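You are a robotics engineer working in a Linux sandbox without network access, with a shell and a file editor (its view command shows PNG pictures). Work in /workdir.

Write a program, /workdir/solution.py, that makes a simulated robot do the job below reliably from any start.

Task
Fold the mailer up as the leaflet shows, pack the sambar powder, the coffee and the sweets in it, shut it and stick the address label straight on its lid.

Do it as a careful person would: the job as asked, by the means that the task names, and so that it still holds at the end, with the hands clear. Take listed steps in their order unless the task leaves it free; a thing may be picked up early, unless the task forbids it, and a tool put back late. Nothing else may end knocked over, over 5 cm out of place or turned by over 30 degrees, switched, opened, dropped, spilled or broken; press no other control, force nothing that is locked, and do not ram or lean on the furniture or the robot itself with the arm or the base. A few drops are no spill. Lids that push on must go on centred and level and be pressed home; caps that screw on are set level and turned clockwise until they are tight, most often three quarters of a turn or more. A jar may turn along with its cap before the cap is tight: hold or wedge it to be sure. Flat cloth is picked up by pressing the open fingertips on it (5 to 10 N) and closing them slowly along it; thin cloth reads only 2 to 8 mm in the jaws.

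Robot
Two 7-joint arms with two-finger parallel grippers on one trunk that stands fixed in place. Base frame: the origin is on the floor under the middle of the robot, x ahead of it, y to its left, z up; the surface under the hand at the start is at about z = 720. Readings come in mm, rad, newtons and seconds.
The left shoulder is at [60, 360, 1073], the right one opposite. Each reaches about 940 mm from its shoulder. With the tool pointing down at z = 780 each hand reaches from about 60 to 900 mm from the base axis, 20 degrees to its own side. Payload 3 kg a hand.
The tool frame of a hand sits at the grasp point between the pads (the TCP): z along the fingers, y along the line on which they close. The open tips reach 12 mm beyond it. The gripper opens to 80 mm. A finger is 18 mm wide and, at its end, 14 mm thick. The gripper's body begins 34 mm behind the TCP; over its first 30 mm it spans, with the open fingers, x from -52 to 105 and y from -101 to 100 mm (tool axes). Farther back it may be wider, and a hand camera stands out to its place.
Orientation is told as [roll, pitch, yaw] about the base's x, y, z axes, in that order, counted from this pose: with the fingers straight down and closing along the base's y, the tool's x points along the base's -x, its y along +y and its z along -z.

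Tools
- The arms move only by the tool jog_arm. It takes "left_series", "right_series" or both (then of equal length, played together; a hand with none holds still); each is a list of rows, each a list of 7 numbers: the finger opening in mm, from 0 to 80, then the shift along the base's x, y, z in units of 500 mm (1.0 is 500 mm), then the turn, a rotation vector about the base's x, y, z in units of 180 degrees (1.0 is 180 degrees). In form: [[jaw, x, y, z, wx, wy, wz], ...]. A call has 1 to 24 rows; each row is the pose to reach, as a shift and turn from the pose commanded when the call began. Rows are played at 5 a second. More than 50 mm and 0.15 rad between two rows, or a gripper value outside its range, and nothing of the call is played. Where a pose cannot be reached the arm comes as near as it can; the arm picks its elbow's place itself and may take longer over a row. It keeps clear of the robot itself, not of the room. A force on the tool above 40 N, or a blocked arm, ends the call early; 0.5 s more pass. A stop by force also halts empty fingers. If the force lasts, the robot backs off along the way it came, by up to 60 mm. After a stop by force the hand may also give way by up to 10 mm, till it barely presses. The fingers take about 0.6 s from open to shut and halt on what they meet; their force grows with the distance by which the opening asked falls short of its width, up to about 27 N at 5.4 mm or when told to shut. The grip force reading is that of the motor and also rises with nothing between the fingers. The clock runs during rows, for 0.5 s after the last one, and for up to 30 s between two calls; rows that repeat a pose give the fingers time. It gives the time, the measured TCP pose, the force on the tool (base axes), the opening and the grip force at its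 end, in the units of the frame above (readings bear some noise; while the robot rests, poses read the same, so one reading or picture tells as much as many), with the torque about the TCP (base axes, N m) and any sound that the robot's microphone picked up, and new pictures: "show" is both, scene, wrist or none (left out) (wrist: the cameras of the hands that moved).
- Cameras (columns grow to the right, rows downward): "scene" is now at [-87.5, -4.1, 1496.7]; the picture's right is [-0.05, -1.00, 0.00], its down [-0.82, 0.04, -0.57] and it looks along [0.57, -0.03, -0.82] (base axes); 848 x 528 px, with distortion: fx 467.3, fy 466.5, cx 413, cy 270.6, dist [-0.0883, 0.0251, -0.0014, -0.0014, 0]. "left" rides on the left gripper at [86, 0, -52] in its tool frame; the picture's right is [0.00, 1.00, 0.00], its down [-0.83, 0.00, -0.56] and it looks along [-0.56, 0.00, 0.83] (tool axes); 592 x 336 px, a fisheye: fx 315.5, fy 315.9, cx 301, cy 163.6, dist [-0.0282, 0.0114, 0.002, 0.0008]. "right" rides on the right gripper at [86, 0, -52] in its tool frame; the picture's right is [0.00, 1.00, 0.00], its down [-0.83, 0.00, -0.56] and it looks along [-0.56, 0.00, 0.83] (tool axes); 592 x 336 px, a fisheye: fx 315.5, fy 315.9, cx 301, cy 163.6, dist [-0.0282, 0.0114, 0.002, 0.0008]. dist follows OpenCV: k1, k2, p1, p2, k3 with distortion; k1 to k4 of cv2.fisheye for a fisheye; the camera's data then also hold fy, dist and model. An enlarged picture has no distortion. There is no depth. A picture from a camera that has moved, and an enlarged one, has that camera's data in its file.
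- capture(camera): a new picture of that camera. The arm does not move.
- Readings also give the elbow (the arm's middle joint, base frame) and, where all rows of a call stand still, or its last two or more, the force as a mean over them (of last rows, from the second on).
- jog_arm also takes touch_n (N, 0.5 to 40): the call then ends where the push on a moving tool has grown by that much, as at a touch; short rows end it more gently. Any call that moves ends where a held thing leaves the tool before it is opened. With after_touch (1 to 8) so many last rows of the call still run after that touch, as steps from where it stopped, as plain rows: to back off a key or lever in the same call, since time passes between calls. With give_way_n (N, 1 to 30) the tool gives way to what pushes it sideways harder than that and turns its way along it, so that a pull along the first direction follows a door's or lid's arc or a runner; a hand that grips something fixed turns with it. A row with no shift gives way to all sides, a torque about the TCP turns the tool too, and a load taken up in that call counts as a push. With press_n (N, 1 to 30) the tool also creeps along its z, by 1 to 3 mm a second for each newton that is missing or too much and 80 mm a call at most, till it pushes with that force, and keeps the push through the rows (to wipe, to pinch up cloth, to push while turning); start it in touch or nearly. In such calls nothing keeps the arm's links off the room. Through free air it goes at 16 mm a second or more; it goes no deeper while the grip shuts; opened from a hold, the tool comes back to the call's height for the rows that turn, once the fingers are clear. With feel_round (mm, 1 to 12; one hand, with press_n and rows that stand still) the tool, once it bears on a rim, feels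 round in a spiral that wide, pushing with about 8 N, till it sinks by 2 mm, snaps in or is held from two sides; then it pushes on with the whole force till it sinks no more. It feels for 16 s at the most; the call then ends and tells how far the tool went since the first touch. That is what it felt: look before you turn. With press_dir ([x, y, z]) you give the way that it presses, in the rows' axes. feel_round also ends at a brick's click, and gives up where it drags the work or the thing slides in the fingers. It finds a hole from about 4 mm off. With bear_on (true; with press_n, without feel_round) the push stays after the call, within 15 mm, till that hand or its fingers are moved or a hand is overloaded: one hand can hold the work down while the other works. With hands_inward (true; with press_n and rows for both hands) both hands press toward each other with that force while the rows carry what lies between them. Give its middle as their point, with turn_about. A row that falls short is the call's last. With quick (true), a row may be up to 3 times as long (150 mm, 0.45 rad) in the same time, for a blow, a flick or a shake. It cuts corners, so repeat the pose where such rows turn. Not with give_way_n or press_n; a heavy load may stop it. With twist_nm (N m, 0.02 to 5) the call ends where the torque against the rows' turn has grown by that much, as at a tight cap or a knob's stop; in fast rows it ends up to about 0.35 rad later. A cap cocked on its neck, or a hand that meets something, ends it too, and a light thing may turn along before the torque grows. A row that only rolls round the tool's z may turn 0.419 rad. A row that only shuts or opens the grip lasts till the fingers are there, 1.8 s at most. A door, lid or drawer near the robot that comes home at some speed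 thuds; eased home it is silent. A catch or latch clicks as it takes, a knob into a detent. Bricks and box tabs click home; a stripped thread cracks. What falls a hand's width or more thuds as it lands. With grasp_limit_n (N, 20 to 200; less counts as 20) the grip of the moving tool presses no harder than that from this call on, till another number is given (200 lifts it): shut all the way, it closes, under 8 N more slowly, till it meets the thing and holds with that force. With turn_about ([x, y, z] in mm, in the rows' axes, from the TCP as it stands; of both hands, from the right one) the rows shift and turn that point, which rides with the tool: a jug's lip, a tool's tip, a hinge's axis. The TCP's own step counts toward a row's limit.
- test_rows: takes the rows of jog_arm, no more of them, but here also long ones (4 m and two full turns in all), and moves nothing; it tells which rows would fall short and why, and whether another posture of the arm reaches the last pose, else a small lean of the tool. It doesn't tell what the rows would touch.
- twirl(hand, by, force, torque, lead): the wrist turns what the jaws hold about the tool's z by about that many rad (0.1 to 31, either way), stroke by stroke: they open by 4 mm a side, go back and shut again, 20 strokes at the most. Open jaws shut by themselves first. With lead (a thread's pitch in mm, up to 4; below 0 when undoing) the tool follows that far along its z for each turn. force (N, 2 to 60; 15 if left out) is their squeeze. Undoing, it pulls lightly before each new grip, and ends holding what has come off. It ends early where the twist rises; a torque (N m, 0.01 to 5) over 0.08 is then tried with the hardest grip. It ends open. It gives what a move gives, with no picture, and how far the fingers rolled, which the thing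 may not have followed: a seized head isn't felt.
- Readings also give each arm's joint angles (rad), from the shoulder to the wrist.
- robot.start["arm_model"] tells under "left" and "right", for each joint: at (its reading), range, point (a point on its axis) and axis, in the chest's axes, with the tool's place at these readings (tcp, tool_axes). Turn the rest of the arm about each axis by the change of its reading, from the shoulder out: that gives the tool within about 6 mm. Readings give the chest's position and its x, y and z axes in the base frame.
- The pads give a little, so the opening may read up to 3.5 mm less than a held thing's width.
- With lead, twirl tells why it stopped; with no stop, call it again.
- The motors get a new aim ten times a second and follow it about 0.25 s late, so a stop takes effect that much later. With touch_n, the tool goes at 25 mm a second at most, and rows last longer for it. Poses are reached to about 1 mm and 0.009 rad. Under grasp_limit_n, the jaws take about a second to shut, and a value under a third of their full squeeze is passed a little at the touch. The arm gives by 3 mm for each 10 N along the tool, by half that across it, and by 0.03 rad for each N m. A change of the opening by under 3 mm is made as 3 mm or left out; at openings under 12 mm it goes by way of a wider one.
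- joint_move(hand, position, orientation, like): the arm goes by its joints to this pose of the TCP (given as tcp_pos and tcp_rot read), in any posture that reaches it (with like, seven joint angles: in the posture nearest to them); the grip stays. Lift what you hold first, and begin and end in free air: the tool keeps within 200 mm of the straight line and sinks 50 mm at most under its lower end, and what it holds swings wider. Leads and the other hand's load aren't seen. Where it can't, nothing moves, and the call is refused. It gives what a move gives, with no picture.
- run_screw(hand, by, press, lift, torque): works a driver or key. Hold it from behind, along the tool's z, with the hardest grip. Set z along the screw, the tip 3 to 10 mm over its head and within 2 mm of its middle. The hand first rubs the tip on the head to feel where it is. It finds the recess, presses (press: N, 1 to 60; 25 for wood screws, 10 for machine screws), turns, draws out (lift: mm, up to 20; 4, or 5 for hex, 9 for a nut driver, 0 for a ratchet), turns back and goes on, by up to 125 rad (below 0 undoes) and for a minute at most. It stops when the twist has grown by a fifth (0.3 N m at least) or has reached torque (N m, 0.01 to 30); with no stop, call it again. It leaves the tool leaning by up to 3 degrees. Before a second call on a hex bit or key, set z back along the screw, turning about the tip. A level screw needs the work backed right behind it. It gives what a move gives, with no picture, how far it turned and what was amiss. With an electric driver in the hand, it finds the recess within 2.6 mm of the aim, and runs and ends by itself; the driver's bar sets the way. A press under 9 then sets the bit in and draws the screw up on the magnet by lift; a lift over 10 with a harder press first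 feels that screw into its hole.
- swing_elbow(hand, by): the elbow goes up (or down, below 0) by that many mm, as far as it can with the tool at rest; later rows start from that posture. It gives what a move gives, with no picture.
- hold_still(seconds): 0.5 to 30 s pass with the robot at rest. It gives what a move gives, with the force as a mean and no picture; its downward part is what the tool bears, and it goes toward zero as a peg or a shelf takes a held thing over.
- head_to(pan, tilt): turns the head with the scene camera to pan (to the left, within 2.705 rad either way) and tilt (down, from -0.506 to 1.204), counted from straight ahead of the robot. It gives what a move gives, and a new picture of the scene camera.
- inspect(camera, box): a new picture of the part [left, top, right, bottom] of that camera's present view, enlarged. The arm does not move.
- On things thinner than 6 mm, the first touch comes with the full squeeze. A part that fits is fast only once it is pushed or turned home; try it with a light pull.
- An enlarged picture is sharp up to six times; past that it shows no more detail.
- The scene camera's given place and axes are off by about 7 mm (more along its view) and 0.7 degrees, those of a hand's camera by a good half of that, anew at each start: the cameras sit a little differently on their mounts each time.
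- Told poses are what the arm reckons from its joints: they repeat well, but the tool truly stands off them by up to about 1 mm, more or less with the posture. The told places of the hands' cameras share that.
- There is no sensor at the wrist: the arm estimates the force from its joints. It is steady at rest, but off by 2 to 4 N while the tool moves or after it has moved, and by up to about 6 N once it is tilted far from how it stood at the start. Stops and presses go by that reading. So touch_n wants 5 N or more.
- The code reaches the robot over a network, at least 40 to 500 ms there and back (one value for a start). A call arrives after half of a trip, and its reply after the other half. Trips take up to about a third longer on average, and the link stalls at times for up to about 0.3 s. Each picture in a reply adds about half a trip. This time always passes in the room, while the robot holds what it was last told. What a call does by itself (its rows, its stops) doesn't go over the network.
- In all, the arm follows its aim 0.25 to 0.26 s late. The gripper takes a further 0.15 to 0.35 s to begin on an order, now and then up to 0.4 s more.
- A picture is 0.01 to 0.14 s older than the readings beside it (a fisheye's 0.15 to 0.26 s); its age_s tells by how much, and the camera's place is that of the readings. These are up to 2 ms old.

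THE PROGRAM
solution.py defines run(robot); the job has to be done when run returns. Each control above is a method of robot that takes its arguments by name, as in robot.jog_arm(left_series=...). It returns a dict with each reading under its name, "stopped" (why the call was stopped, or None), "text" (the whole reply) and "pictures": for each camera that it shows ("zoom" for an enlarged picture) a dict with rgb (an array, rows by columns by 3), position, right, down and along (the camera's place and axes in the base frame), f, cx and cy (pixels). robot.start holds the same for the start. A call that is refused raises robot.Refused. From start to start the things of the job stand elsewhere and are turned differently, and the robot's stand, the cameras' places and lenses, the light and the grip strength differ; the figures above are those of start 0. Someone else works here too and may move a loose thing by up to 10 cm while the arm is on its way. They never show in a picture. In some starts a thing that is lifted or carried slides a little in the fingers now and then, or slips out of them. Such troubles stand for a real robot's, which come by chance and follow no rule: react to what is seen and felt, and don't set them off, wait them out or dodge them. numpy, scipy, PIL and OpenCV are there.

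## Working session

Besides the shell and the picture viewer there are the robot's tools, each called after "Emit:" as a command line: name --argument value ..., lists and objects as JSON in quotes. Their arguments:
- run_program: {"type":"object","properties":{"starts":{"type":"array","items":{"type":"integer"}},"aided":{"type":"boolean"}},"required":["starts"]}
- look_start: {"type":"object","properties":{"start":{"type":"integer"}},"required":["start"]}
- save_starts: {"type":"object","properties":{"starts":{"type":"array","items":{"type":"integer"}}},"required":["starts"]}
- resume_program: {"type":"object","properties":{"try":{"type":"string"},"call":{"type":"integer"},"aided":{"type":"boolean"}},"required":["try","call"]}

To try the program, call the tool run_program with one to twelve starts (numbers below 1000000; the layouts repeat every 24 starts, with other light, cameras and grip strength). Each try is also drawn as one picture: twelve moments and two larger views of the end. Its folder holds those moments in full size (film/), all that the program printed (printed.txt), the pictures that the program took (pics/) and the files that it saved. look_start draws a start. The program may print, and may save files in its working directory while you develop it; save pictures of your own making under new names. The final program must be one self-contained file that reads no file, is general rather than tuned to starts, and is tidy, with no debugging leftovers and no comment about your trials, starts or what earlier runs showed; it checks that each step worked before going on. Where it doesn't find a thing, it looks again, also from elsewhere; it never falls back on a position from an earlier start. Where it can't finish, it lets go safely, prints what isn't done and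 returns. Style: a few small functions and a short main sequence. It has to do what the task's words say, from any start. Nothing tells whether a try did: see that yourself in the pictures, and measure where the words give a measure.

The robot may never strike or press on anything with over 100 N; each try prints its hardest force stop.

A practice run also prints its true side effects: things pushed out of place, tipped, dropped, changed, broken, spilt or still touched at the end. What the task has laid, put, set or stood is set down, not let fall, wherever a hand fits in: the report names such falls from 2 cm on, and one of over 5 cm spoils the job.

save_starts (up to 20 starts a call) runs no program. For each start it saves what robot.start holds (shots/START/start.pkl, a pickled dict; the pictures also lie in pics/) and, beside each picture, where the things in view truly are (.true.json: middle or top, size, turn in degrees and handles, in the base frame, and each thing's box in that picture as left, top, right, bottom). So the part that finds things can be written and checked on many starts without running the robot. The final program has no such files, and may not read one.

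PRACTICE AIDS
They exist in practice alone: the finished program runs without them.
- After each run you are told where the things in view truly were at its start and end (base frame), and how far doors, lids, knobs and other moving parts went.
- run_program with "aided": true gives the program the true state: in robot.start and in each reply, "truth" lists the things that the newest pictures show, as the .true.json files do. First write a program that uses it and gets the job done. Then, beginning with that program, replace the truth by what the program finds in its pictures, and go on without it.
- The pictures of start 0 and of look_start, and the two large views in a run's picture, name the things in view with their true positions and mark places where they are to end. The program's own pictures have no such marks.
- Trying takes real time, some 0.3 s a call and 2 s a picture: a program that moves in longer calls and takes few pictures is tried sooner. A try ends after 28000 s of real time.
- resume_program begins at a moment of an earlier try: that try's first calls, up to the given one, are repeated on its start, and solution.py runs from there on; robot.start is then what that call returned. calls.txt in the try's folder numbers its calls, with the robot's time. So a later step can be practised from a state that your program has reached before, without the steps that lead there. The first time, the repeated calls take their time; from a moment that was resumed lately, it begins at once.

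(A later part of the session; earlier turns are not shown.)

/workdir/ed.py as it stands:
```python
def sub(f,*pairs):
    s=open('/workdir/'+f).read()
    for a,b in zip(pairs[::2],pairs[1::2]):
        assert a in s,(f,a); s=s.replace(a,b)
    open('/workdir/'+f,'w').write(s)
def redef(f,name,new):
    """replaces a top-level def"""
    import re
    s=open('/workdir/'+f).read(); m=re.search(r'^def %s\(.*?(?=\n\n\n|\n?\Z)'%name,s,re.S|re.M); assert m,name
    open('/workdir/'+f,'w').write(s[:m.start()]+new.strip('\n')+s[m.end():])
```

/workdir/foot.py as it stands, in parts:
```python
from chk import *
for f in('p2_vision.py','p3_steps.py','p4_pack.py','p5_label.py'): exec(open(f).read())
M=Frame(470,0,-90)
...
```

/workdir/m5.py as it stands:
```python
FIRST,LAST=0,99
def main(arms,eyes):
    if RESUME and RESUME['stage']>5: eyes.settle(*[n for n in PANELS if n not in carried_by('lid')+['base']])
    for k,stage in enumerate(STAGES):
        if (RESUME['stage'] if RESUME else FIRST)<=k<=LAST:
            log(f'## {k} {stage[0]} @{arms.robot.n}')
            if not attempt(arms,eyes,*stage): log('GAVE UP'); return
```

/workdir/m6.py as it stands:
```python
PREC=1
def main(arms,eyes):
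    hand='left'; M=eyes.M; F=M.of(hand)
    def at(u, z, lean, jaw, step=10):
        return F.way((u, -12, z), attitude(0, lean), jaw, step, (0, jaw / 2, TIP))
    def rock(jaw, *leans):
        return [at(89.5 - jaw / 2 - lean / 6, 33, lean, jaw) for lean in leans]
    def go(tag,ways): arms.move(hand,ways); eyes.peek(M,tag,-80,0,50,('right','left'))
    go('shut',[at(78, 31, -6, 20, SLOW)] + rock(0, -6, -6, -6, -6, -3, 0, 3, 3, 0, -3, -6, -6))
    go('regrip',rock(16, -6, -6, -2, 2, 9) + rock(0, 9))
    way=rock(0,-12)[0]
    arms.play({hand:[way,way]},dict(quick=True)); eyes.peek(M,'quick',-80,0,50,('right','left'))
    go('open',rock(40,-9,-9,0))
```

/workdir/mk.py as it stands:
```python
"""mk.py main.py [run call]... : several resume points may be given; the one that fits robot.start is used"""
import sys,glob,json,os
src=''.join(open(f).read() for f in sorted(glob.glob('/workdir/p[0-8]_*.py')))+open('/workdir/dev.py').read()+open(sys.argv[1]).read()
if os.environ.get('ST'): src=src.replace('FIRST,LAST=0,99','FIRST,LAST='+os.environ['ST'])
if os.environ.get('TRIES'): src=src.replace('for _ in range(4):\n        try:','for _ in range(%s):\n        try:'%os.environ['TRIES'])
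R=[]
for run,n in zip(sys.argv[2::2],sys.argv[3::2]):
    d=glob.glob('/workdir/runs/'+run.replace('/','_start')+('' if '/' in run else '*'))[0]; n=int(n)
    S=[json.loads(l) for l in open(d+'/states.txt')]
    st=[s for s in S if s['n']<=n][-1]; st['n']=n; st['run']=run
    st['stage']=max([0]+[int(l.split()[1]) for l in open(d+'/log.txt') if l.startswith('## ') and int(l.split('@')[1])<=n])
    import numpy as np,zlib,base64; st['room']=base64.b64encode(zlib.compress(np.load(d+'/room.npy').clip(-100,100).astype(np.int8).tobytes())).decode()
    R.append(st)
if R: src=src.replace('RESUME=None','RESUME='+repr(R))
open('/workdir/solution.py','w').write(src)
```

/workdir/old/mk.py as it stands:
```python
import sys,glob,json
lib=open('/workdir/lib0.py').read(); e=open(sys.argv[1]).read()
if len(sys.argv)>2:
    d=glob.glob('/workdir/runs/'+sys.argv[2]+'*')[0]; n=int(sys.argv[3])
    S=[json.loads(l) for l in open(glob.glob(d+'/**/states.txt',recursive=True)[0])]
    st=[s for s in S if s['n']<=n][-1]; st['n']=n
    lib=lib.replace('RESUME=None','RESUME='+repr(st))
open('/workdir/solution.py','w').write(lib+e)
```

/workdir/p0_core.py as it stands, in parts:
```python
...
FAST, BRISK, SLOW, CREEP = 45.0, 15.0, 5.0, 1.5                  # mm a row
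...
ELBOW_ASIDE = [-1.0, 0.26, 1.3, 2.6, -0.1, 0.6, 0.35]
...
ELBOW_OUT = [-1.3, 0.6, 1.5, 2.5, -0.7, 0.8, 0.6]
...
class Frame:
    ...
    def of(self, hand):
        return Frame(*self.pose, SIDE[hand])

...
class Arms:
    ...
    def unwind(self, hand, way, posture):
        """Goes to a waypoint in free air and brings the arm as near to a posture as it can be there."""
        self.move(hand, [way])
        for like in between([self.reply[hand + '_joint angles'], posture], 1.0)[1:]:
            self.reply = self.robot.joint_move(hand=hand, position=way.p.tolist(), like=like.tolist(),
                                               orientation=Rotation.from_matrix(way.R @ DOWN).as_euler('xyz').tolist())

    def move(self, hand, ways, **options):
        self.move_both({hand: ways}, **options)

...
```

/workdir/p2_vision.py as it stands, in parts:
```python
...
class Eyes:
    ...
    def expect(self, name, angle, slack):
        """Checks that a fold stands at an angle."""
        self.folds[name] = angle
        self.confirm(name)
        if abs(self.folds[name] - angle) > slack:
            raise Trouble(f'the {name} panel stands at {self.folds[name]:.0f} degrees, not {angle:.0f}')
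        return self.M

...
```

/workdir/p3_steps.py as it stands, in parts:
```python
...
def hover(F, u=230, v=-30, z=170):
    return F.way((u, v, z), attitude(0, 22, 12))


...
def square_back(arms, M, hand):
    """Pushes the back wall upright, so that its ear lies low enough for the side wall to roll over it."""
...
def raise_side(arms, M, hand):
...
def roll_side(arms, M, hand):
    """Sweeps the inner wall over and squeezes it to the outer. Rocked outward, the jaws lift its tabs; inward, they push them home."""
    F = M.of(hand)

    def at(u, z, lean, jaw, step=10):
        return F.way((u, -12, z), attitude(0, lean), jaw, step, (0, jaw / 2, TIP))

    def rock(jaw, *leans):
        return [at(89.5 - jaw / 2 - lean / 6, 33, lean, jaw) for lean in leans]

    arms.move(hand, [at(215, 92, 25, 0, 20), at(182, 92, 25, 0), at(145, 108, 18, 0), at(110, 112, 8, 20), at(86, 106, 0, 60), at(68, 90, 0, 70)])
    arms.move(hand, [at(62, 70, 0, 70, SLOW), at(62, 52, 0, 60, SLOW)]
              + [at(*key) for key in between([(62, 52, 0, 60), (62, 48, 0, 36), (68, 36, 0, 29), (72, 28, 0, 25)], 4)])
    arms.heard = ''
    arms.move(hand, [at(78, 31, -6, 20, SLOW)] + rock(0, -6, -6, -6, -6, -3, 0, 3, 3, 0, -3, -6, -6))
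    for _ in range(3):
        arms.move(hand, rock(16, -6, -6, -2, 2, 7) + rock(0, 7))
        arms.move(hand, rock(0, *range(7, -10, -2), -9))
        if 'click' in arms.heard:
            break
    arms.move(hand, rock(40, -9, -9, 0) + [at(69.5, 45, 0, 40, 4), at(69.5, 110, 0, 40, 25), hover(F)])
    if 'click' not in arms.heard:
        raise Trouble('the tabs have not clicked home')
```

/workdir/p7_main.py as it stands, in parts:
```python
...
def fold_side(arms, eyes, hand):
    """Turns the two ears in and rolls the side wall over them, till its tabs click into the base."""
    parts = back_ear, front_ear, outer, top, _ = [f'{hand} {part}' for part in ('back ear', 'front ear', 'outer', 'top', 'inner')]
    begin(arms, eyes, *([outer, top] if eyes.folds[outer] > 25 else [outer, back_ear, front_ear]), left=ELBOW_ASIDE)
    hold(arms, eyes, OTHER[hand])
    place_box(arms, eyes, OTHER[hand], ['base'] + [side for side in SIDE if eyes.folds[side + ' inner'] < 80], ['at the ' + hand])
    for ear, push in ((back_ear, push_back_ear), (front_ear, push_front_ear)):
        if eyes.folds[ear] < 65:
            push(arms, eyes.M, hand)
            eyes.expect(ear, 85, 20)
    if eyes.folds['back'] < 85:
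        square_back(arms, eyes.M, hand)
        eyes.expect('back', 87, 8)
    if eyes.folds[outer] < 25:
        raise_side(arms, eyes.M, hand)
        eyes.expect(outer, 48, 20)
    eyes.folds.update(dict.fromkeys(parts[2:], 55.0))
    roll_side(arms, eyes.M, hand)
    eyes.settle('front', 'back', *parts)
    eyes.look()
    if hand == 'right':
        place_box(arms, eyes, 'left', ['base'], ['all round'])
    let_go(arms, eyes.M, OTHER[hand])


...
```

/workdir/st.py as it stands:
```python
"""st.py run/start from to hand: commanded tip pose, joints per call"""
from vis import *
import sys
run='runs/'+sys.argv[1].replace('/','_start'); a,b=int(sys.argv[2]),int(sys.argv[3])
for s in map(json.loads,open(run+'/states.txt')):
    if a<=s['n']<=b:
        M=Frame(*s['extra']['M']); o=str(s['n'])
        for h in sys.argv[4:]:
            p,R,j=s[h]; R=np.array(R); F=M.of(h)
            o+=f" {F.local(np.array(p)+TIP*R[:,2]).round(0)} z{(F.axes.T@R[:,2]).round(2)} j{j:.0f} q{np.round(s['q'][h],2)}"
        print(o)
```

View /workdir/v/a.png

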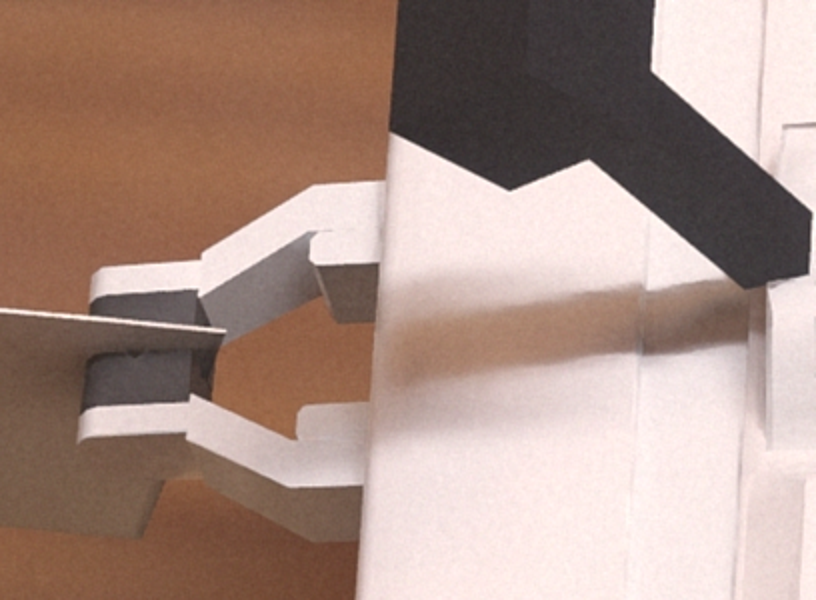

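```bash
cd /workdir && export OMP_NUM_THREADS=1
python3 - <<'EOF'
from ed import *
s=open('p3_steps.py').read()
a=s.index("    arms.heard = ''"); b=s.index("    if 'click' not in arms.heard")
s=s[:a]+'''    arms.heard = ''
    for lean, jaw in ((-6, 22), (6, 13), (6, 13)):
        arms.move(hand, rock(jaw, lean, lean) + rock(0, lean, lean, lean, lean, lean / 2, 3, 3, 0, -3, -6, -9, -9))
        arms.move(hand, rock(13, -9, -9, -4, 0))
        arms.move(hand, [at(83, 17, 0, 13, CREEP)] * 3 + rock(13, 0))
        if 'click' in arms.heard:
            break
    arms.move(hand, rock(40, 0, 0) + [at(69.5, 110, 0, 40, 25), hover(F)])
'''+s[b:]
s=s.replace("Rocked outward, the jaws lift its tabs; inward, they push them home.","Rocking the jaws works the tabs in, and the palm presses them home.").replace("lean / 6, 33, lean, jaw)","lean / 6, 31, lean, jaw, SLOW)")
open('p3_steps.py','w').write(s)
s=open('m6.py').read().replace("lean / 6, 33, lean, jaw)","lean / 6, 31, lean, jaw, SLOW)")
s=s[:s.index("    go('shut'")]+'''    for lean, jaw in ((-6, 22), (6, 13)):
        go('rock', rock(jaw, lean, lean) + rock(0, lean, lean, lean, lean, lean / 2, 3, 3, 0, -3, -6, -9, -9))
        go('open', rock(13, -9, -9, -4, 0))
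        go('half', [at(83, 21, 0, 13, CREEP)])
        go('press', [at(83, 17, 0, 13, CREEP)] * 3)
        go('up',rock(13, 0))
'''
open('m6.py','w').write(s)
EOF
python3 mk.py m6.py 078/29 187; python3 st.py 078/27 189 196 left | cut -c1-110; python3 st.py 078/27 190 191 right | cut -c1-110; cat kin.py | cut -c1-200
```

```text
189 [230. -30. 170.] z[-0.37 -0.19 -0.91] j0 q[-1.13  0.34  1.04  2.31  0.03  0.96 -0.25]
190 [221. -14. 124.] z[-0.34  0.   -0.94] j70 q[-1.08  0.41  1.    2.43 -0.02  0.59 -0.29]
191 [192. -14.  46.] z[-0.47  0.   -0.88] j70 q[-0.95  0.68  0.83  2.4  -0.07  0.46 -0.33]
192 [184. -14.  59.] z[-0.42  0.   -0.91] j70 q[-0.93  0.62  0.85  2.42 -0.1   0.44 -0.26]
193 [ 64. -14. 119.] z[ 0.  0. -1.] j45 q[-0.37  0.26  0.7   2.48 -0.38  0.49  0.45]
194 [ 64. -14. 119.] z[ 0.  0. -1.] j45 q[-0.38  0.26  0.71  2.48 -0.38  0.48  0.44]
195 [215. -14. 150.] z[-0.42  0.   -0.91] j0 q[-1.15  0.35  1.07  2.42  0.18  0.68 -0.44]
196 [215. -14. 150.] z[-0.42  0.   -0.91] j0 q[-1.15  0.35  1.07  2.42  0.18  0.68 -0.44]
190 [ 67. -54.  54.] z[-0.39  0.   -0.92] j0 q[-0.19  0.88  0.82  2.18 -1.43  0.27  0.38]
191 [ 67. -54.  54.] z[-0.39  0.   -0.92] j0 q[-0.19  0.88  0.82  2.18 -1.43  0.26  0.38]
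"""kinematic stand-in for the robot: min-norm IK along the rows"""
import vis
from vis import *
import pickle
ST=pickle.load(open('/workdir/shots/5/start.pkl','rb')); AM={h:{k:np.array(v,float) for k,v in m.items()} for h,m in ST['arm_model'].items() if h in SIDE}
I3=np.eye(3)
def skew(a): return np.array([[0,-a[2],a[1]],[a[2],0,-a[0]],[-a[1],a[0],0]])
for m in AM.values():
    m['axis']/=np.linalg.norm(m['axis'],axis=1,keepdims=True); m['K']=np.array([skew(a) for a in m['axis']]); m['K2']=m['K']@m['K']
def fk(hand,q):
    m=AM[hand]; d=np.asarray(q)-m['at']; Q=I3+np.sin(d)[:,None,None]*m['K']+(1-np.cos(d))[:,None,None]*m['K2']
    R=I3; t=np.array([0,0,1073.]); A=np.empty((7,3)); P=np.empty((7,3))
    for i in range(7):
        A[i]=R@m['axis'][i]; P[i]=R@m['point'][i]+t; R=R@Q[i]; t=P[i]-R@m['point'][i]
    tcp=R@m['tcp']+t; r=tcp-P
    J=np.vstack([(A[:,[1,2,0]]*r[:,[2,0,1]]-A[:,[2,0,1]]*r[:,[1,2,0]]).T/1000,A.T*PAR['wr']])
    return tcp,R@m['tool_axes'].T,J,P
PAR=dict(wr=0.3,lam=1e-4,k=0.0,W=np.ones(7))
def ik(hand,p0,R0,q,n=25):
    rg=AM[hand]['range']; q=np.array(q,float)
    for i in range(n):
        p,R,J,P=fk(hand,q); D=R0@R.T; e=np.r_[(p0-p)/1000,PAR['wr']*0.5*np.array([D[2,1]-D[1,2],D[0,2]-D[2,0],D[1,0]-D[0,1]])]
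        if np.linalg.norm(e)<2e-4: break
        W=PAR['W'].copy()
        for _ in range(2):
            dq=W*(J.T@np.linalg.solve((J*W)@J.T+PAR['lam']*np.eye(6),e)); out=((q<=rg[:,0])&(dq<0))|((q>=rg[:,1])&(dq>0))
            if not out.any(): break
            W[out]=0
        q=np.clip(q+dq*min(1,0.1/np.abs(dq).max()),rg[:,0],rg[:,1])
    return q,np.linalg.norm(e)*1000,P
class Bot:
    class Refused(Exception): pass
    def __init__(s,st):
        s.start=ST; s.r=dict(ST); s.r['text']='click'; s.t=0; s.held=2.7; s.n=st['n']; s.q={h:np.array(st['q'][h]) for h in SIDE}; s.rows=[]; s.calls={}; s.swings=[]
        s.arms=Arms(s); s.arms.at={h:Way(np.array(st[h][0]),np.array(st[h][1]),st[h][2],FAST) for h in SIDE}; s.w=dict(s.arms.at); s.P={h:fk(h,s.q[h])[3] for h in SIDE}
    def out(s):
        s.r=dict(s.r); s.r['t']=s.t; s.n+=1; s.calls[s.n]=dict(s.q)
        for h in SIDE: s.r[h+'_elbow']=s.P[h][3]; s.r[h+'_joint angles']=s.q[h]
        return s.r
    def jog_arm(s,**kw):
        if 'grasp_limit_n' in kw: s.held=43.5 if kw['grasp_limit_n']==20 else 2.7
        H=[h for h in SIDE if h+'_series' in kw]; at=dict(s.w); n=len(kw[H[0]+'_series'])
        import sys; f=sys._getframe(1)
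        while f.f_code.co_name in('play','move','move_both','move_carton'): f=f.f_back
        if f.f_code.co_name.startswith('hold_'): s.held=10 if 'side' in f.f_code.co_name else 2.7
        for i in range(n):
            for h in H:
                a=np.array(kw[h+'_series'][i]); w=s.w[h]=Way(at[h].p+500*a[1:4],Rotation.from_rotvec(a[4:]*np.pi).as_matrix()@at[h].R,a[0],0)
                q0=s.q[h]; s.q[h],e,s.P[h]=ik(h,w.p,w.R,q0); s.r[h+'_finger_gap']=max(s.held,a[0])
                s.rows.append(dict(step=f.f_code.co_name,n=s.n+1,hand=h,q=s.q[h],dq=np.abs(s.q[h]-q0).max(),e=e,P=dict(s.P),w=dict(s.w),Q=dict(s.q),**({'M':s.eyes.M} if hasattr(s,'eyes') else {})))
        s.t+=n*0.2+0.7; return s.out()
    def hold_still(s,seconds): s.t+=seconds; return s.out()
    def capture(s,**kw): s.t+=0.2; return s.out()
    def inspect(s,**kw): r=s.capture(); r['pictures']['zoom']=r['pictures']['scene']; return r
    def slide(s,h,score,n=150):
        for _ in range(n):
            N=np.linalg.svd(fk(h,s.q[h])[2])[2][-1]; C=[ik(h,s.w[h].p,s.w[h].R,s.q[h]+d*N) for d in(0,0.05,-0.05)]
            k=min(range(3),key=lambda k:score(C[k][0],C[k][2]))
            if k==0: break
            s.q[h],_,s.P[h]=C[k]
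    def swing_elbow(s,hand,by):
        z=s.P[hand][3][2]+by; s.slide(hand,lambda q,P:abs(P[3][2]-z)); s.t+=2; return s.out()
    def joint_move(s,hand,position,orientation,like):
        w=s.w[hand]=Way(np.array(position),Rotation.from_euler('xyz',orientation).as_matrix()@DOWN,0,0)
        q0=s.q[hand]; s.q[hand],e,s.P[hand]=ik(hand,w.p,w.R,like,100); s.slide(hand,lambda q,P:np.linalg.norm(q-like)); s.t+=1+np.abs(q0-s.q[hand]).max()
        if hasattr(s,'eyes'):
            for q in np.linspace(q0,s.q[hand],9):
                B,r=body(hand,q,0,SIDE[hand]); B=s.eyes.M.of(hand).local(B); near=(B[:,1]>-10-r)&(B[:,1]<90+r)&(B[:,2]-r<245)
                s.swings.append((min((B[:,2]-r).min()-80,np.min(np.r_[99,(B[:,0]-r-np.where(B[:,2]-r<165,143,90))[near]])),s.n,hand))
        return s.out()
class FakeEyes(Eyes):
    S=None
    def __init__(s,bot,x,room):
        n=bot.n; Eyes.__init__(s,bot); bot.n=n; s.M=Frame(*x['M']); s.folds=dict(x['folds']); s.room=room; bot.eyes=s
    def view(s,name): s.robot.n+=2; return getattr(s,'scene',None) or View(s.cameras[name],ST['pictures'][name])
    def look(s,*a):
        s.robot.t+=3; s.robot.n+=5
        if s.S and s.robot.n in s.S: s.M=Frame(*s.S[s.robot.n]['extra']['M'])
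        return s.M
def states(run): return {s['n']:s for s in map(json.loads,open(run+'/states.txt'))}
def seg(a,b,n): return np.linspace(a,b,n)
_HP=np.array([(0,y,-55) for y in np.linspace(-80,80,7)]+[(0,y,-78) for y in np.linspace(-65,65,5)]+[(-36,0,-62),(91,0,-67),(55,0,-70)]+[(0,0,z) for z in(-120,-150,-180,-210,-240)],float)
_HR=np.r_[[22]*7,[31]*5,19,20,12,44,44,45,45,45]
NAMES=['palm']*12+['block','cam','cam']+['l7']*5+['fing']*2+['l6']*4+['bulge']*4+['fore']*5
def body(hand,q,jaw,sg=1):
    p,R,J,P=fk(hand,q); A=J[3:].T/PAR['wr']; W=P[5]; side=sg*A[5]; up=A[4]*np.sign(A[4]@(P[3]-W))
    pts=np.vstack([_HP@R.T+p,[p+s*(jaw/2+7)*R[:,1] for s in(-1,1)],seg(W,W+80*side,4),seg(W+80*side+40*up,W+70*side+200*up,4),seg(W+210*up,W+384*up,5)])
    return pts,np.r_[_HR,12,12,[62]*4,[42]*4,[65]*5]
def apart(q,jaws,sg=1):
    (a,ra),(b,rb)=(body(h,q[h],jaws[h],sg*SIDE[h]) for h in SIDE); D=np.linalg.norm(a[:,None]-b,axis=2)-ra[:,None]-rb; i,j=np.unravel_index(D.argmin(),D.shape)
    return D.min(),NAMES[i],NAMES[j]
_UP=np.isin(list(PANELS),carried_by('lid'))[MARKS[:,0].astype(int)]
def lid_cloud(angles): return np.vstack([placed(Frame(0,0,0),panel_poses({'back':a}),MARKS[_UP][::2])[0]-[0,0,720] for a in angles])
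SWEEP,STAND=lid_cloud(range(70,147,4)),lid_cloud((70,80,90,97))
def flags(rows,wall=520,gap=0,M=None):
    F={}
    def flag(r,tag,v,worse=max):
        k=r['step']+'.'+r['hand'][0]+':'+tag; F[k]=worse(F.get(k,v),v)
    for r in rows:
        q=r['q']; rg=AM[r['hand']]['range']
        if q[3]>2.97: flag(r,'near',q[3])
        if q[3]<0.75: flag(r,'far',q[3],min)
        for j in(0,2,4):
            if q[j]>rg[j,1]-0.1 or q[j]<rg[j,0]+0.1: flag(r,f'q{j+1}',abs(q[j]))
        if r['dq']>0.5: flag(r,'dq',r['dq'])
        if np.linalg.norm(r['w']['left'].p-r['w']['right'].p)<400:
            a,i,j=apart(r['Q'],{h:r['w'][h].jaw for h in SIDE})
            if a<gap-4*(i[0]+j[0] in('pp','bc','cb')): flag(r,f'{i}-{j}',a,min)
        if r['hand']=='left' and r['P']['left'][3][1]>max(wall,r['w']['left'].p[1]+40): flag(r,'wall',r['P']['left'][3][1])
        if r['P'][r['hand']][3][2]<960: flag(r,'elz',r['P'][r['hand']][3][2],min)
        if M and r['step'] not in('drag','place_blank','fold_front','pry_front','crease_front','lift_back','shut_lid','stick_label','label','peel_label') and not(r['step']=='seek' and r['hand']=='righ
            sw=r['step'] in('swing_back','crease_back'); h='left' if sw else r['hand']; B,rr=body(h,r['Q'][h],0,SIDE[h]); k=np.r_[17:20,22:len(B)]
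            d=(np.linalg.norm(r.get('M',M).local(B[k])[:,None]-(SWEEP if sw else STAND),axis=2)-rr[k,None]).min()
            if d<10: flag(r,'lid-arm',d,min)
        if r['e']>2: flag(r,'ERR',r['e']); break
    return F
def fresh(ways,likes):
    st={'n':0,'q':likes,**{h:[w.p,w.R,w.jaw] for h,w in ways.items()}}; b=Bot(st)
    for h,w in ways.items(): b.joint_move(h,w.p,Rotation.from_matrix(w.R@DOWN).as_euler('xyz'),np.array(likes[h],float))
    b.swing_elbow_=b.swing_elbow; b.arms.reply=b.r
    return b
def summary(Fs):
    K={}
    for F in Fs:
        for k,v in F.items(): K.setdefault(k,[]).append(v)
    return f'{sum(map(bool,Fs))}/{len(Fs)} '+' '.join(f'{k}x{len(v)}({max(v,key=abs):.3g})' for k,v in sorted(K.items(),key=lambda kv:-len(kv[1]))[:6])
OUT=ELBOW_OUT; UP=[0.3,0,0,2.6,0.5,0.6,0]; IN=[1.3,0.4,-1.1,2.6,1.2,0.8,-0.8]; HALF=ELBOW_ASIDE
rng=np.random.default_rng(1)
POSES=[Frame(*p) for p in rng.uniform((430,-130,-112),(520,130,-75),(16,3))]
```

Emit:
resume_program --try "078_start29" --call 187 --aided true

```text
start 29: the program ran to its end; ended at 380 s after 42 calls; force stops 0; side effects: parcel front is still touched; picture: runs/082_start29/film.png
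truly, at the start (base frame, mm): mailer middle [489.0, -22.0, 721.0], turned -83.0 degrees; sambar powder middle [494.0, 397.0, 738.0], turned -135.0 degrees; mailer inside top [493.0, -22.0, 723.0], turned -83.0 degrees; coffee middle [558.0, 342.0, 738.0], turned -131.0 degrees; sweets middle [623.0, 287.0, 738.0], turned -127.0 degrees; address label middle [505.0, -467.0, 795.0], turned -46.0 degrees; mailer right back ear middle [590.0, -124.0, 721.0], turned to 0.0 degrees (shut 90.0, open 0.0); mailer right wall top middle [510.0, -187.0, 721.0], turned to 0.0 degrees (shut 90.0, open 0.0); mailer right outer wall middle [505.0, -149.0, 721.0], turned to -0.0 degrees (shut 90.0, open 0.0); mailer right inner wall middle [515.0, -224.0, 721.0], turned to 0.0 degrees (shut 90.0, open 0.0); mailer right lid wing middle [677.0, -107.0, 721.0], turned to 0.0 degrees (shut 90.0, open 0.0); mailer back wall middle [577.0, -11.0, 721.0], turned to -0.0 degrees (shut 90.0, open 0.0); mailer right front ear middle [417.0, -146.0, 721.0], turned to -0.0 degrees (shut 90.0, open 0.0); mailer lid middle [663.0, 0.0, 721.0], turned to -0.0 degrees (shut 90.0, open 0.0); mailer left inner wall middle [464.0, 179.0, 721.0], turned to 0.0 degrees (shut 90.0, open 0.0); mailer front wall middle [402.0, -34.0, 721.0], turned to 0.0 degrees (shut 90.0, open 0.0)
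truly, at the end (base frame, mm): mailer middle [491.0, -70.0, 722.0], turned -87.0 degrees; mailer inside top [495.0, -70.0, 723.0], turned -87.0 degrees; coffee middle [558.0, 342.0, 738.0], turned -131.0 degrees; sweets middle [623.0, 287.0, 738.0], turned -127.0 degrees; address label middle [505.0, -467.0, 795.0], turned -46.0 degrees; mailer left inner wall middle [487.0, 16.0, 757.0], turned to 91.1 degrees (shut 90.0, open 0.0); mailer left outer wall middle [486.0, 23.0, 756.0], turned to 89.6 degrees (shut 90.0, open 0.0); mailer left front ear middle [456.0, 18.0, 755.0], turned to 89.5 degrees (shut 90.0, open 0.0); mailer left wall top middle [486.0, 20.0, 791.0], turned to 88.3 degrees (shut 90.0, open 0.0); mailer left back ear middle [518.0, 22.0, 755.0], turned to 89.5 degrees (shut 90.0, open 0.0); mailer right front ear middle [443.0, -187.0, 755.0], turned to 0.1 degrees (shut 90.0, open 0.0); mailer front wall middle [437.0, -73.0, 756.0], turned to 89.9 degrees (shut 90.0, open 0.0); mailer right outer wall middle [498.0, -198.0, 722.0], turned to 0.6 degrees (shut 90.0, open 0.0); mailer left lid wing middle [542.0, 40.0, 843.0], turned to 1.1 degrees (shut 90.0, open 0.0); mailer back wall middle [546.0, -67.0, 756.0], turned to 88.0 degrees (shut 90.0, open 0.0); mailer right back ear middle [556.0, -180.0, 754.0], turned to -8.5 degrees (shut 90.0, open 0.0)
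truly, parts that move: mailer right back ear turns from 90 (shut) to 0 (open) degrees: 0 at the start, -8.5 to 0 on the way, -8.5 at the end; mailer right wall top turns from 90 (shut) to 0 (open) degrees: 0 at the start, 0 to 1.2 on the way, 1.2 at the end; mailer right outer wall turns from 90 (shut) to 0 (open) degrees: -0 at the start, -0 to 0.6 on the way, 0.6 at the end; mailer right inner wall turns from 90 (shut) to 0 (open) degrees: 0 at the start, 0 to 0 on the way, 0 at the end; mailer right lid wing turns from 90 (shut) to 0 (open) degrees: 0 at the start, 0 to 0 on the way, 0 at the end; mailer back wall turns from 90 (shut) to 0 (open) degrees: -0 at the start, -0 to 88 on the way, 88 at the end; mailer right front ear turns from 90 (shut) to 0 (open) degrees: -0 at the start, -0 to 0.1 on the way, 0.1 at the end; mailer lid turns from 90 (shut) to 0 (open) degrees: -0 at the start, -0 to -0 on the way, -0 at the end
```

```bash
cd /workdir && ./lg 082 | sed 's/LBE.*LIW/LIW/;s/|r F.*| BW/BW/' | cut -c1-170
```

```text
== 082_start29
[193] rock t=354 |l F(-1 2 6) g11.3 BW=83.5 FW=89.7 LIW=103.8 LOW=90.4 LWT=76.4 TAB(86.4 1.1) M(491 -70 721 -87)
[197] open t=356 |l F(1 1 0) g13.1 BW=83.5 FW=89.8 LIW=103.0 LOW=89.7 LWT=76.3 TAB(85.3 1.2) M(491 -70 722 -87)
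  [198] || heard: click, click
[201] half t=359 |l F(0 -2 14) g13.1 BW=87.2 FW=89.8 LIW=98.6 LOW=90.3 LWT=80.7 RBE=-8.5 TAB(85.2 0.6) M(491 -70 721 -87)
[205] press t=362 |l F(-1 -1 21) g13.1 BW=87.3 FW=89.8 LIW=91.3 LOW=90.4 LWT=89.0 RBE=-8.5 TAB(86.4 -0.4) M(491 -70 721 -87)
[209] up t=364 |l F(1 1 -1) g13.1 BW=87.9 FW=89.8 LIW=91.4 LOW=89.6 LWT=88.0 RBE=-8.5 TAB(85.2 -0.2) M(491 -70 722 -87)
[213] rock t=369 |l F(-3 1 3) g11.0 BW=88.0 FW=89.9 LIW=91.8 LOW=90.4 LWT=88.6 RBE=-8.5 TAB(86.5 -0.4) M(492 -70 722 -87)
[217] open t=372 |l F(1 1 0) g13.1 BW=88.0 FW=90.0 LIW=92.0 LOW=89.6 LWT=87.4 RBE=-8.5 TAB(85.3 -0.1) M(491 -70 721 -87)
[221] half t=374 |l F(0 -3 13) g13.1 BW=88.0 FW=89.9 LIW=92.0 LOW=90.1 LWT=87.5 RBE=-8.5 TAB(85.4 -0.2) M(491 -70 721 -87)
[225] press t=377 |l F(-0 -5 20) g13.3 BW=88.0 FW=89.9 LIW=91.0 LOW=90.3 LWT=89.3 RBE=-8.5 TAB(86.4 -0.4) M(491 -70 721 -87)
[229] up t=379 |l F(0 1 2) g13.1 BW=88.0 FW=89.9 LIW=91.1 LOW=89.6 LWT=88.3 RBE=-8.5 TAB(85.2 -0.2) M(491 -70 721 -87)
```

```bash
cd /workdir && export OMP_NUM_THREADS=1
python3 - <<'EOF'
from ed import *
sub('p7_main.py','''    for ear, push in ((back_ear, push_back_ear), (front_ear, push_front_ear)):
        if eyes.folds[ear] < 65:
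            push(arms, eyes.M, hand)
            eyes.expect(ear, 85, 20)
    if eyes.folds['back'] < 85:
        square_back(arms, eyes.M, hand)
        eyes.expect('back', 87, 8)
    if eyes.folds[outer] < 25:
        raise_side(arms, eyes.M, hand)
        eyes.expect(outer, 48, 20)
''','''    arms.unwind(hand, hover(eyes.M.of(hand)), ELBOW_ASIDE if hand == 'left' else ELBOW_OUT)
    if eyes.folds[outer] < 25:
        for ear, push in ((back_ear, push_back_ear), (front_ear, push_front_ear)):
            if eyes.folds[ear] < 76:
                push(arms, eyes.M, hand)
                eyes.expect(ear, 85, 20)
        raise_side(arms, eyes.M, hand)
        eyes.expect(outer, 48, 20)
    if eyes.folds['back'] < 85:
        square_back(arms, eyes.M, hand)
        eyes.expect('back', 86, 9)
''')
EOF
python3 fake.py | tail -1; TRIES=2 python3 mk.py m5.py
```

```text
stick the label on True 748 442
```

Emit:
run_program --starts '[24,27,29,32]' --aided true

```text
start 24: the program ran to its end; ended at 912 s after 511 calls; force stops 2, the hardest at 62 N; side effects: none; picture: runs/083_start24/film.png
truly, at the start (base frame, mm): mailer middle [494.0, -84.0, 721.0], turned -129.0 degrees; sambar powder middle [461.0, 183.0, 738.0], turned 35.0 degrees; mailer inside top [497.0, -86.0, 723.0], turned -129.0 degrees; coffee middle [407.0, 249.0, 738.0], turned 39.0 degrees; sweets middle [354.0, 314.0, 738.0], turned 43.0 degrees; address label middle [454.0, -413.0, 795.0], turned -104.0 degrees; parcel goods board middle [407.0, 249.0, 724.0], turned 39.0 degrees; mailer lid middle [630.0, -195.0, 721.0], turned to -0.0 degrees (shut 90.0, open 0.0); mailer back wall middle [562.0, -140.0, 721.0], turned to -0.0 degrees (shut 90.0, open 0.0);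 mailer right lid wing middle [561.0, -278.0, 721.0], turned to 0.0 degrees (shut 90.0, open 0.0); mailer tuck flap middle [694.0, -247.0, 721.0], turned to -0.0 degrees (shut 90.0, open 0.0); mailer right back ear middle [489.0, -227.0, 721.0], turned to 0.0 degrees (shut 90.0, open 0.0); mailer left lid wing middle [697.0, -111.0, 721.0], turned to 0.0 degrees (shut 90.0, open 0.0); mailer left front ear middle [498.0, 60.0, 721.0], turned to -0.0 degrees (shut 90.0, open 0.0); mailer left back ear middle [633.0, -50.0, 721.0], turned to 0.0 degrees (shut 90.0, open 0.0); mailer left inner wall middle [622.0, 74.0, 721.0], turned to 0.0 degrees (shut 90.0, open 0.0)
truly, at the end (base frame, mm): mailer middle [500.0, -107.0, 721.0], turned -87.0 degrees; address label middle [496.0, -127.0, 790.0], turned -86.0 degrees; label feeder middle [494.0, -423.0, 757.0], turned -104.0 degrees; mailer left wall top middle [495.0, -17.0, 791.0], turned to 88.6 degrees (shut 90.0, open 0.0); mailer left outer wall middle [494.0, -13.0, 756.0], turned to 89.6 degrees (shut 90.0, open 0.0); mailer left front ear middle [464.0, -19.0, 755.0], turned to 89.5 degrees (shut 90.0, open 0.0); mailer left inner wall middle [495.0, -21.0, 757.0], turned to 90.8 degrees (shut 90.0, open 0.0); mailer left lid wing middle [497.0, -27.0, 763.0], turned to 94.8 degrees (shut 90.0, open 0.0); mailer right wall top middle [505.0, -197.0, 791.0], turned to 87.3 degrees (shut 90.0, open 0.0); mailer right outer wall middle [505.0, -200.0, 756.0], turned to 89.6 degrees (shut 90.0, open 0.0); mailer right front ear middle [475.0, -198.0, 755.0], turned to 89.5 degrees (shut 90.0, open 0.0); mailer right inner wall middle [505.0, -193.0, 757.0], turned to 92.1 degrees (shut 90.0, open 0.0); mailer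 right lid wing middle [506.0, -187.0, 763.0], turned to 94.6 degrees (shut 90.0, open 0.0); parcel goods board middle [409.0, 248.0, 724.0], turned 39.0 degrees; mailer lid middle [500.0, -107.0, 788.0], turned to 91.5 degrees (shut 90.0, open 0.0); mailer front wall middle [446.0, -110.0, 756.0], turned to 89.4 degrees (shut 90.0, open 0.0)
truly, parts that move: mailer lid turns from 90 (shut) to 0 (open) degrees: -0 at the start, -1.5 to 91.5 on the way, 91.5 at the end; mailer back wall turns from 90 (shut) to 0 (open) degrees: -0 at the start, -0.1 to 145.8 on the way, 91 at the end; mailer right lid wing turns from 90 (shut) to 0 (open) degrees: 0 at the start, 0 to 160.9 on the way, 94.6 at the end; mailer tuck flap turns from 90 (shut) to 0 (open) degrees: -0 at the start, -0 to 118.9 on the way, 88.1 at the end; mailer right back ear turns from 90 (shut) to 0 (open) degrees: 0 at the start, -22 to 158.1 on the way, 89.5 at the end; mailer left lid wing turns from 90 (shut) to 0 (open) degrees: 0 at the start, 0 to 161.7 on the way, 94.8 at the end; mailer left front ear turns from 90 (shut) to 0 (open) degrees: -0 at the start, -0 to 152.6 on the way, 89.5 at the end; mailer left back ear turns from 90 (shut) to 0 (open) degrees: 0 at the start, -22 to 146.8 on the way, 89.5 at the end

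start 27: the program ran to its end; ended at 893 s after 520 calls; force stops 2, the hardest at 54 N; side effects: none; picture: runs/083_start27/film.png
truly, at the start (base frame, mm): mailer middle [375.0, 193.0, 721.0], turned -90.0 degrees; sambar powder middle [432.0, 492.0, 738.0], turned -36.0 degrees; mailer inside top [379.0, 193.0, 723.0], turned -90.0 degrees; coffee middle [478.0, 563.0, 738.0], turned -32.0 degrees; sweets middle [524.0, 635.0, 738.0], turned -28.0 degrees; address label middle [338.0, -176.0, 795.0], turned -120.0 degrees; mailer right back ear middle [463.0, 80.0, 721.0], turned to 0.0 degrees (shut 90.0, open 0.0); mailer right lid wing middle [551.0, 87.0, 721.0], turned to 0.0 degrees (shut 90.0, open 0.0); mailer right outer wall middle [376.0, 65.0, 721.0], turned to -0.0 degrees (shut 90.0, open 0.0); mailer right wall top middle [376.0, 27.0, 721.0], turned to 0.0 degrees (shut 90.0, open 0.0); mailer right inner wall middle [376.0, -10.0, 721.0], turned to 0.0 degrees (shut 90.0, open 0.0); mailer back wall middle [463.0, 194.0, 721.0], turned to -0.0 degrees (shut 90.0, open 0.0); mailer lid middle [550.0, 195.0, 721.0], turned to -0.0 degrees (shut 90.0, open 0.0); mailer right front ear middle [288.0, 79.0, 721.0], turned to -0.0 degrees (shut 90.0, open 0.0); parcel goods board middle [478.0, 563.0, 724.0], turned -32.0 degrees; mailer tuck flap middle [633.0, 195.0, 721.0], turned to -0.0 degrees (shut 90.0, open 0.0)
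truly, at the end (base frame, mm): mailer middle [502.0, 48.0, 721.0], turned -97.0 degrees; coffee middle [500.0, 96.0, 732.0], turned -7.0 degrees; address label middle [338.0, -176.0, 795.0], turned -119.0 degrees; label feeder middle [373.0, -196.0, 757.0], turned -119.0 degrees; mailer left wall top middle [513.0, 137.0, 791.0], turned to 88.5 degrees (shut 90.0, open 0.0); mailer left lid wing middle [512.0, 127.0, 767.0], turned to 93.8 degrees (shut 90.0, open 0.0); mailer left outer wall middle [514.0, 140.0, 756.0], turned to 89.6 degrees (shut 90.0, open 0.0); mailer left inner wall middle [513.0, 133.0, 757.0], turned to 90.9 degrees (shut 90.0, open 0.0); mailer lid middle [503.0, 48.0, 792.0], turned to 86.8 degrees (shut 90.0, open 0.0); mailer tuck flap middle [451.0, 54.0, 763.0], turned to 92.8 degrees (shut 90.0, open 0.0); mailer front wall middle [448.0, 54.0, 756.0], turned to 89.3 degrees (shut 90.0, open 0.0); small teal t-shirt middle [427.0, -612.0, 755.0], its own corners (two of the hem, then the upper outer ends) [[354.0, -602.0, 722.0], [419.0, -604.0, 721.0], [474.0, -705.0, 721.0], [377.0, -523.0, 721.0]], the middle of its top edge [516.0, -639.0, 722.0], 21% lying open; mailer back wall middle [555.0, 41.0, 756.0], turned to 91.1 degrees (shut 90.0, open 0.0); mailer right wall top middle [492.0, -42.0, 791.0], turned to 89.3 degrees (shut 90.0, open 0.0); mailer right lid wing middle [493.0, -32.0, 767.0], turned to 94.4 degrees (shut 90.0, open 0.0); mailer right front ear middle [461.0, -38.0, 755.0], turned to 89.5 degrees (shut 90.0, open 0.0)
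truly, parts that move: mailer right back ear turns from 90 (shut) to 0 (open) degrees: 0 at the start, -19.4 to 158.7 on the way, 89.5 at the end; mailer right lid wing turns from 90 (shut) to 0 (open) degrees: 0 at the start, 0 to 159.8 on the way, 94.4 at the end; mailer right outer wall turns from 90 (shut) to 0 (open) degrees: -0 at the start, -0.6 to 90.4 on the way, 89.6 at the end; mailer right wall top turns from 90 (shut) to 0 (open) degrees: 0 at the start, 0 to 98.8 on the way, 89.3 at the end; mailer right inner wall turns from 90 (shut) to 0 (open) degrees: 0 at the start, -0.1 to 105.4 on the way, 90.1 at the end; mailer back wall turns from 90 (shut) to 0 (open) degrees: -0 at the start, -0 to 144.8 on the way, 91.1 at the end; mailer lid turns from 90 (shut) to 0 (open) degrees: -0 at the start, -1.7 to 86.8 on the way, 86.8 at the end; mailer right front ear turns from 90 (shut) to 0 (open) degrees: -0 at the start, -0.4 to 151.2 on the way, 89.5 at the end

start 29: the program ran to its end; ended at 764 s after 432 calls; force stops 1, the hardest at 40 N; side effects: sweets was let fall 3 cm into its place; picture: runs/083_start29/film.png
truly, at the start (base frame, mm): mailer middle [489.0, -22.0, 721.0], turned -83.0 degrees; sambar powder middle [494.0, 397.0, 738.0], turned -135.0 degrees; mailer inside top [493.0, -22.0, 723.0], turned -83.0 degrees; coffee middle [558.0, 342.0, 738.0], turned -131.0 degrees; sweets middle [623.0, 287.0, 738.0], turned -127.0 degrees; address label middle [505.0, -467.0, 795.0], turned -46.0 degrees; mailer right back ear middle [590.0, -124.0, 721.0], turned to 0.0 degrees (shut 90.0, open 0.0); mailer right wall top middle [510.0, -187.0, 721.0], turned to 0.0 degrees (shut 90.0, open 0.0); mailer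 right outer wall middle [505.0, -149.0, 721.0], turned to -0.0 degrees (shut 90.0, open 0.0); mailer right inner wall middle [515.0, -224.0, 721.0], turned to 0.0 degrees (shut 90.0, open 0.0); mailer right lid wing middle [677.0, -107.0, 721.0], turned to 0.0 degrees (shut 90.0, open 0.0); mailer back wall middle [577.0, -11.0, 721.0], turned to -0.0 degrees (shut 90.0, open 0.0); mailer right front ear middle [417.0, -146.0, 721.0], turned to -0.0 degrees (shut 90.0, open 0.0); mailer lid middle [663.0, 0.0, 721.0], turned to -0.0 degrees (shut 90.0, open 0.0); mailer left inner wall middle [464.0, 179.0, 721.0], turned to 0.0 degrees (shut 90.0, open 0.0); mailer front wall middle [402.0, -34.0, 721.0], turned to 0.0 degrees (shut 90.0, open 0.0)
truly, at the end (base frame, mm): mailer middle [489.0, -28.0, 721.0], turned -90.0 degrees; sambar powder middle [484.0, -75.0, 732.0], turned -180.0 degrees; mailer inside top [493.0, -28.0, 723.0], turned -90.0 degrees; coffee middle [484.0, 17.0, 732.0], turned -180.0 degrees; sweets middle [484.0, -28.0, 732.0], turned -180.0 degrees; address label middle [505.0, -467.0, 795.0], turned -46.0 degrees; mailer left lid wing middle [543.0, 79.0, 843.0], turned to 1.1 degrees (shut 90.0, open 0.0); mailer right lid wing middle [519.0, -108.0, 843.0], turned to 93.9 degrees (shut 90.0, open 0.0); mailer tuck flap middle [545.0, -28.0, 926.0], turned to 1.3 degrees (shut 90.0, open 0.0); mailer left wall top middle [488.0, 62.0, 791.0], turned to 88.4 degrees (shut 90.0, open 0.0); mailer right wall top middle [489.0, -118.0, 791.0], turned to 88.7 degrees (shut 90.0, open 0.0); mailer left outer wall middle [488.0, 65.0, 756.0], turned to 89.6 degrees (shut 90.0, open 0.0); mailer right outer wall middle [489.0, -122.0, 756.0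], turned to 89.6 degrees (shut 90.0, open 0.0); mailer left front ear middle [459.0, 62.0, 755.0], turned to 89.5 degrees (shut 90.0, open 0.0); mailer right front ear middle [459.0, -118.0, 755.0], turned to 89.5 degrees (shut 90.0, open 0.0); mailer left inner wall middle [488.0, 58.0, 757.0], turned to 91.0 degrees (shut 90.0, open 0.0)
truly, parts that move: mailer right back ear turns from 90 (shut) to 0 (open) degrees: 0 at the start, -21.5 to 157.3 on the way, 89.5 at the end; mailer right wall top turns from 90 (shut) to 0 (open) degrees: 0 at the start, -0.1 to 98.9 on the way, 88.7 at the end; mailer right outer wall turns from 90 (shut) to 0 (open) degrees: -0 at the start, -0 to 90.4 on the way, 89.6 at the end; mailer right inner wall turns from 90 (shut) to 0 (open) degrees: 0 at the start, -0.1 to 100.3 on the way, 90.7 at the end; mailer right lid wing turns from 90 (shut) to 0 (open) degrees: 0 at the start, 0 to 158.9 on the way, 93.9 at the end; mailer back wall turns from 90 (shut) to 0 (open) degrees: -0 at the start, -0 to 145.6 on the way, 89.9 at the end; mailer right front ear turns from 90 (shut) to 0 (open) degrees: -0 at the start, -0 to 152 on the way, 89.5 at the end; mailer lid turns from 90 (shut) to 0 (open) degrees: -0 at the start, -1.3 to 10.6 on the way, -1 at the end

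start 32: the program ran to its end; ended at 502 s after 262 calls; force stops 0; side effects: none; picture: runs/083_start32/film.png
truly, at the start (base frame, mm): mailer middle [456.0, 125.0, 721.0], turned -134.0 degrees; sambar powder middle [611.0, 497.0, 738.0], turned 73.0 degrees; mailer inside top [459.0, 122.0, 723.0], turned -134.0 degrees; coffee middle [528.0, 516.0, 738.0], turned 77.0 degrees; sweets middle [445.0, 535.0, 738.0], turned 81.0 degrees; address label middle [441.0, -204.0, 795.0], turned -112.0 degrees; mailer back wall middle [520.0, 63.0, 721.0], turned to -0.0 degrees (shut 90.0, open 0.0); mailer lid middle [582.0, 3.0, 721.0], turned to -0.0 degrees (shut 90.0, open 0.0); mailer left back ear middle [598.0, 146.0, 721.0], turned to 0.0 degrees (shut 90.0, open 0.0); mailer left lid wing middle [657.0, 80.0, 721.0], turned to 0.0 degrees (shut 90.0, open 0.0); mailer right back ear middle [439.0, -18.0, 721.0], turned to 0.0 degrees (shut 90.0, open 0.0); parcel goods board middle [528.0, 516.0, 724.0], turned 77.0 degrees; mailer left outer wall middle [545.0, 217.0, 721.0], turned to -0.0 degrees (shut 90.0, open 0.0); mailer right lid wing middle [507.0, -74.0, 721.0], turned to 0.0 degrees (shut 90.0, open 0.0); mailer left wall top middle [572.0, 244.0, 721.0], turned to 0.0 degrees (shut 90.0, open 0.0); mailer right outer wall middle [367.0, 33.0, 721.0], turned to -0.0 degrees (shut 90.0, open 0.0)
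truly, at the end (base frame, mm): mailer middle [439.0, 200.0, 721.0], turned -108.0 degrees; sambar powder middle [611.0, 497.0, 738.0], turned 73.0 degrees; mailer inside top [443.0, 199.0, 723.0], turned -108.0 degrees; coffee middle [528.0, 516.0, 738.0], turned 77.0 degrees; sweets middle [445.0, 535.0, 738.0], turned 81.0 degrees; address label middle [441.0, -204.0, 795.0], turned -112.0 degrees; mailer right lid wing middle [459.0, 80.0, 843.0], turned to 0.0 degrees (shut 90.0, open 0.0); mailer left lid wing middle [525.0, 285.0, 843.0], turned to 1.1 degrees (shut 90.0, open 0.0); mailer tuck flap middle [492.0, 183.0, 926.0], turned to 1.4 degrees (shut 90.0, open 0.0); mailer left wall top middle [467.0, 286.0, 791.0], turned to 88.7 degrees (shut 90.0, open 0.0); mailer right front ear middle [353.0, 108.0, 755.0], turned to -0.1 degrees (shut 90.0, open 0.0); mailer right inner wall middle [376.0, 7.0, 724.0], turned to 1.2 degrees (shut 90.0, open 0.0); mailer left outer wall middle [468.0, 289.0, 756.0], turned to 89.6 degrees (shut 90.0, open 0.0); mailer right back ear middle [455.0, 75.0, 755.0], turned to 2.5 degrees (shut 90.0, open 0.0); mailer left inner wall middle [466.0, 282.0, 757.0], turned to 90.7 degrees (shut 90.0, open 0.0); mailer right wall top middle [388.0, 42.0, 722.0], turned to 1.1 degrees (shut 90.0, open 0.0)
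truly, parts that move: mailer back wall turns from 90 (shut) to 0 (open) degrees: -0 at the start, -0 to 145.4 on the way, 88.8 at the end; mailer lid turns from 90 (shut) to 0 (open) degrees: -0 at the start, -0 to 10.8 on the way, 1 at the end; mailer left back ear turns from 90 (shut) to 0 (open) degrees: 0 at the start, -21 to 144.5 on the way, 89.5 at the end; mailer left lid wing turns from 90 (shut) to 0 (open) degrees: 0 at the start, 0 to 1.3 on the way, 1.1 at the end; mailer right back ear turns from 90 (shut) to 0 (open) degrees: 0 at the start, -21 to 17 on the way, 2.5 at the end; mailer left outer wall turns from 90 (shut) to 0 (open) degrees: -0 at the start, -0 to 90.4 on the way, 89.6 at the end; mailer right lid wing turns from 90 (shut) to 0 (open) degrees: 0 at the start, 0 to 0 on the way, 0 at the end; mailer left wall top turns from 90 (shut) to 0 (open) degrees: 0 at the start, -0.3 to 94.3 on the way, 88.7 at the end
```

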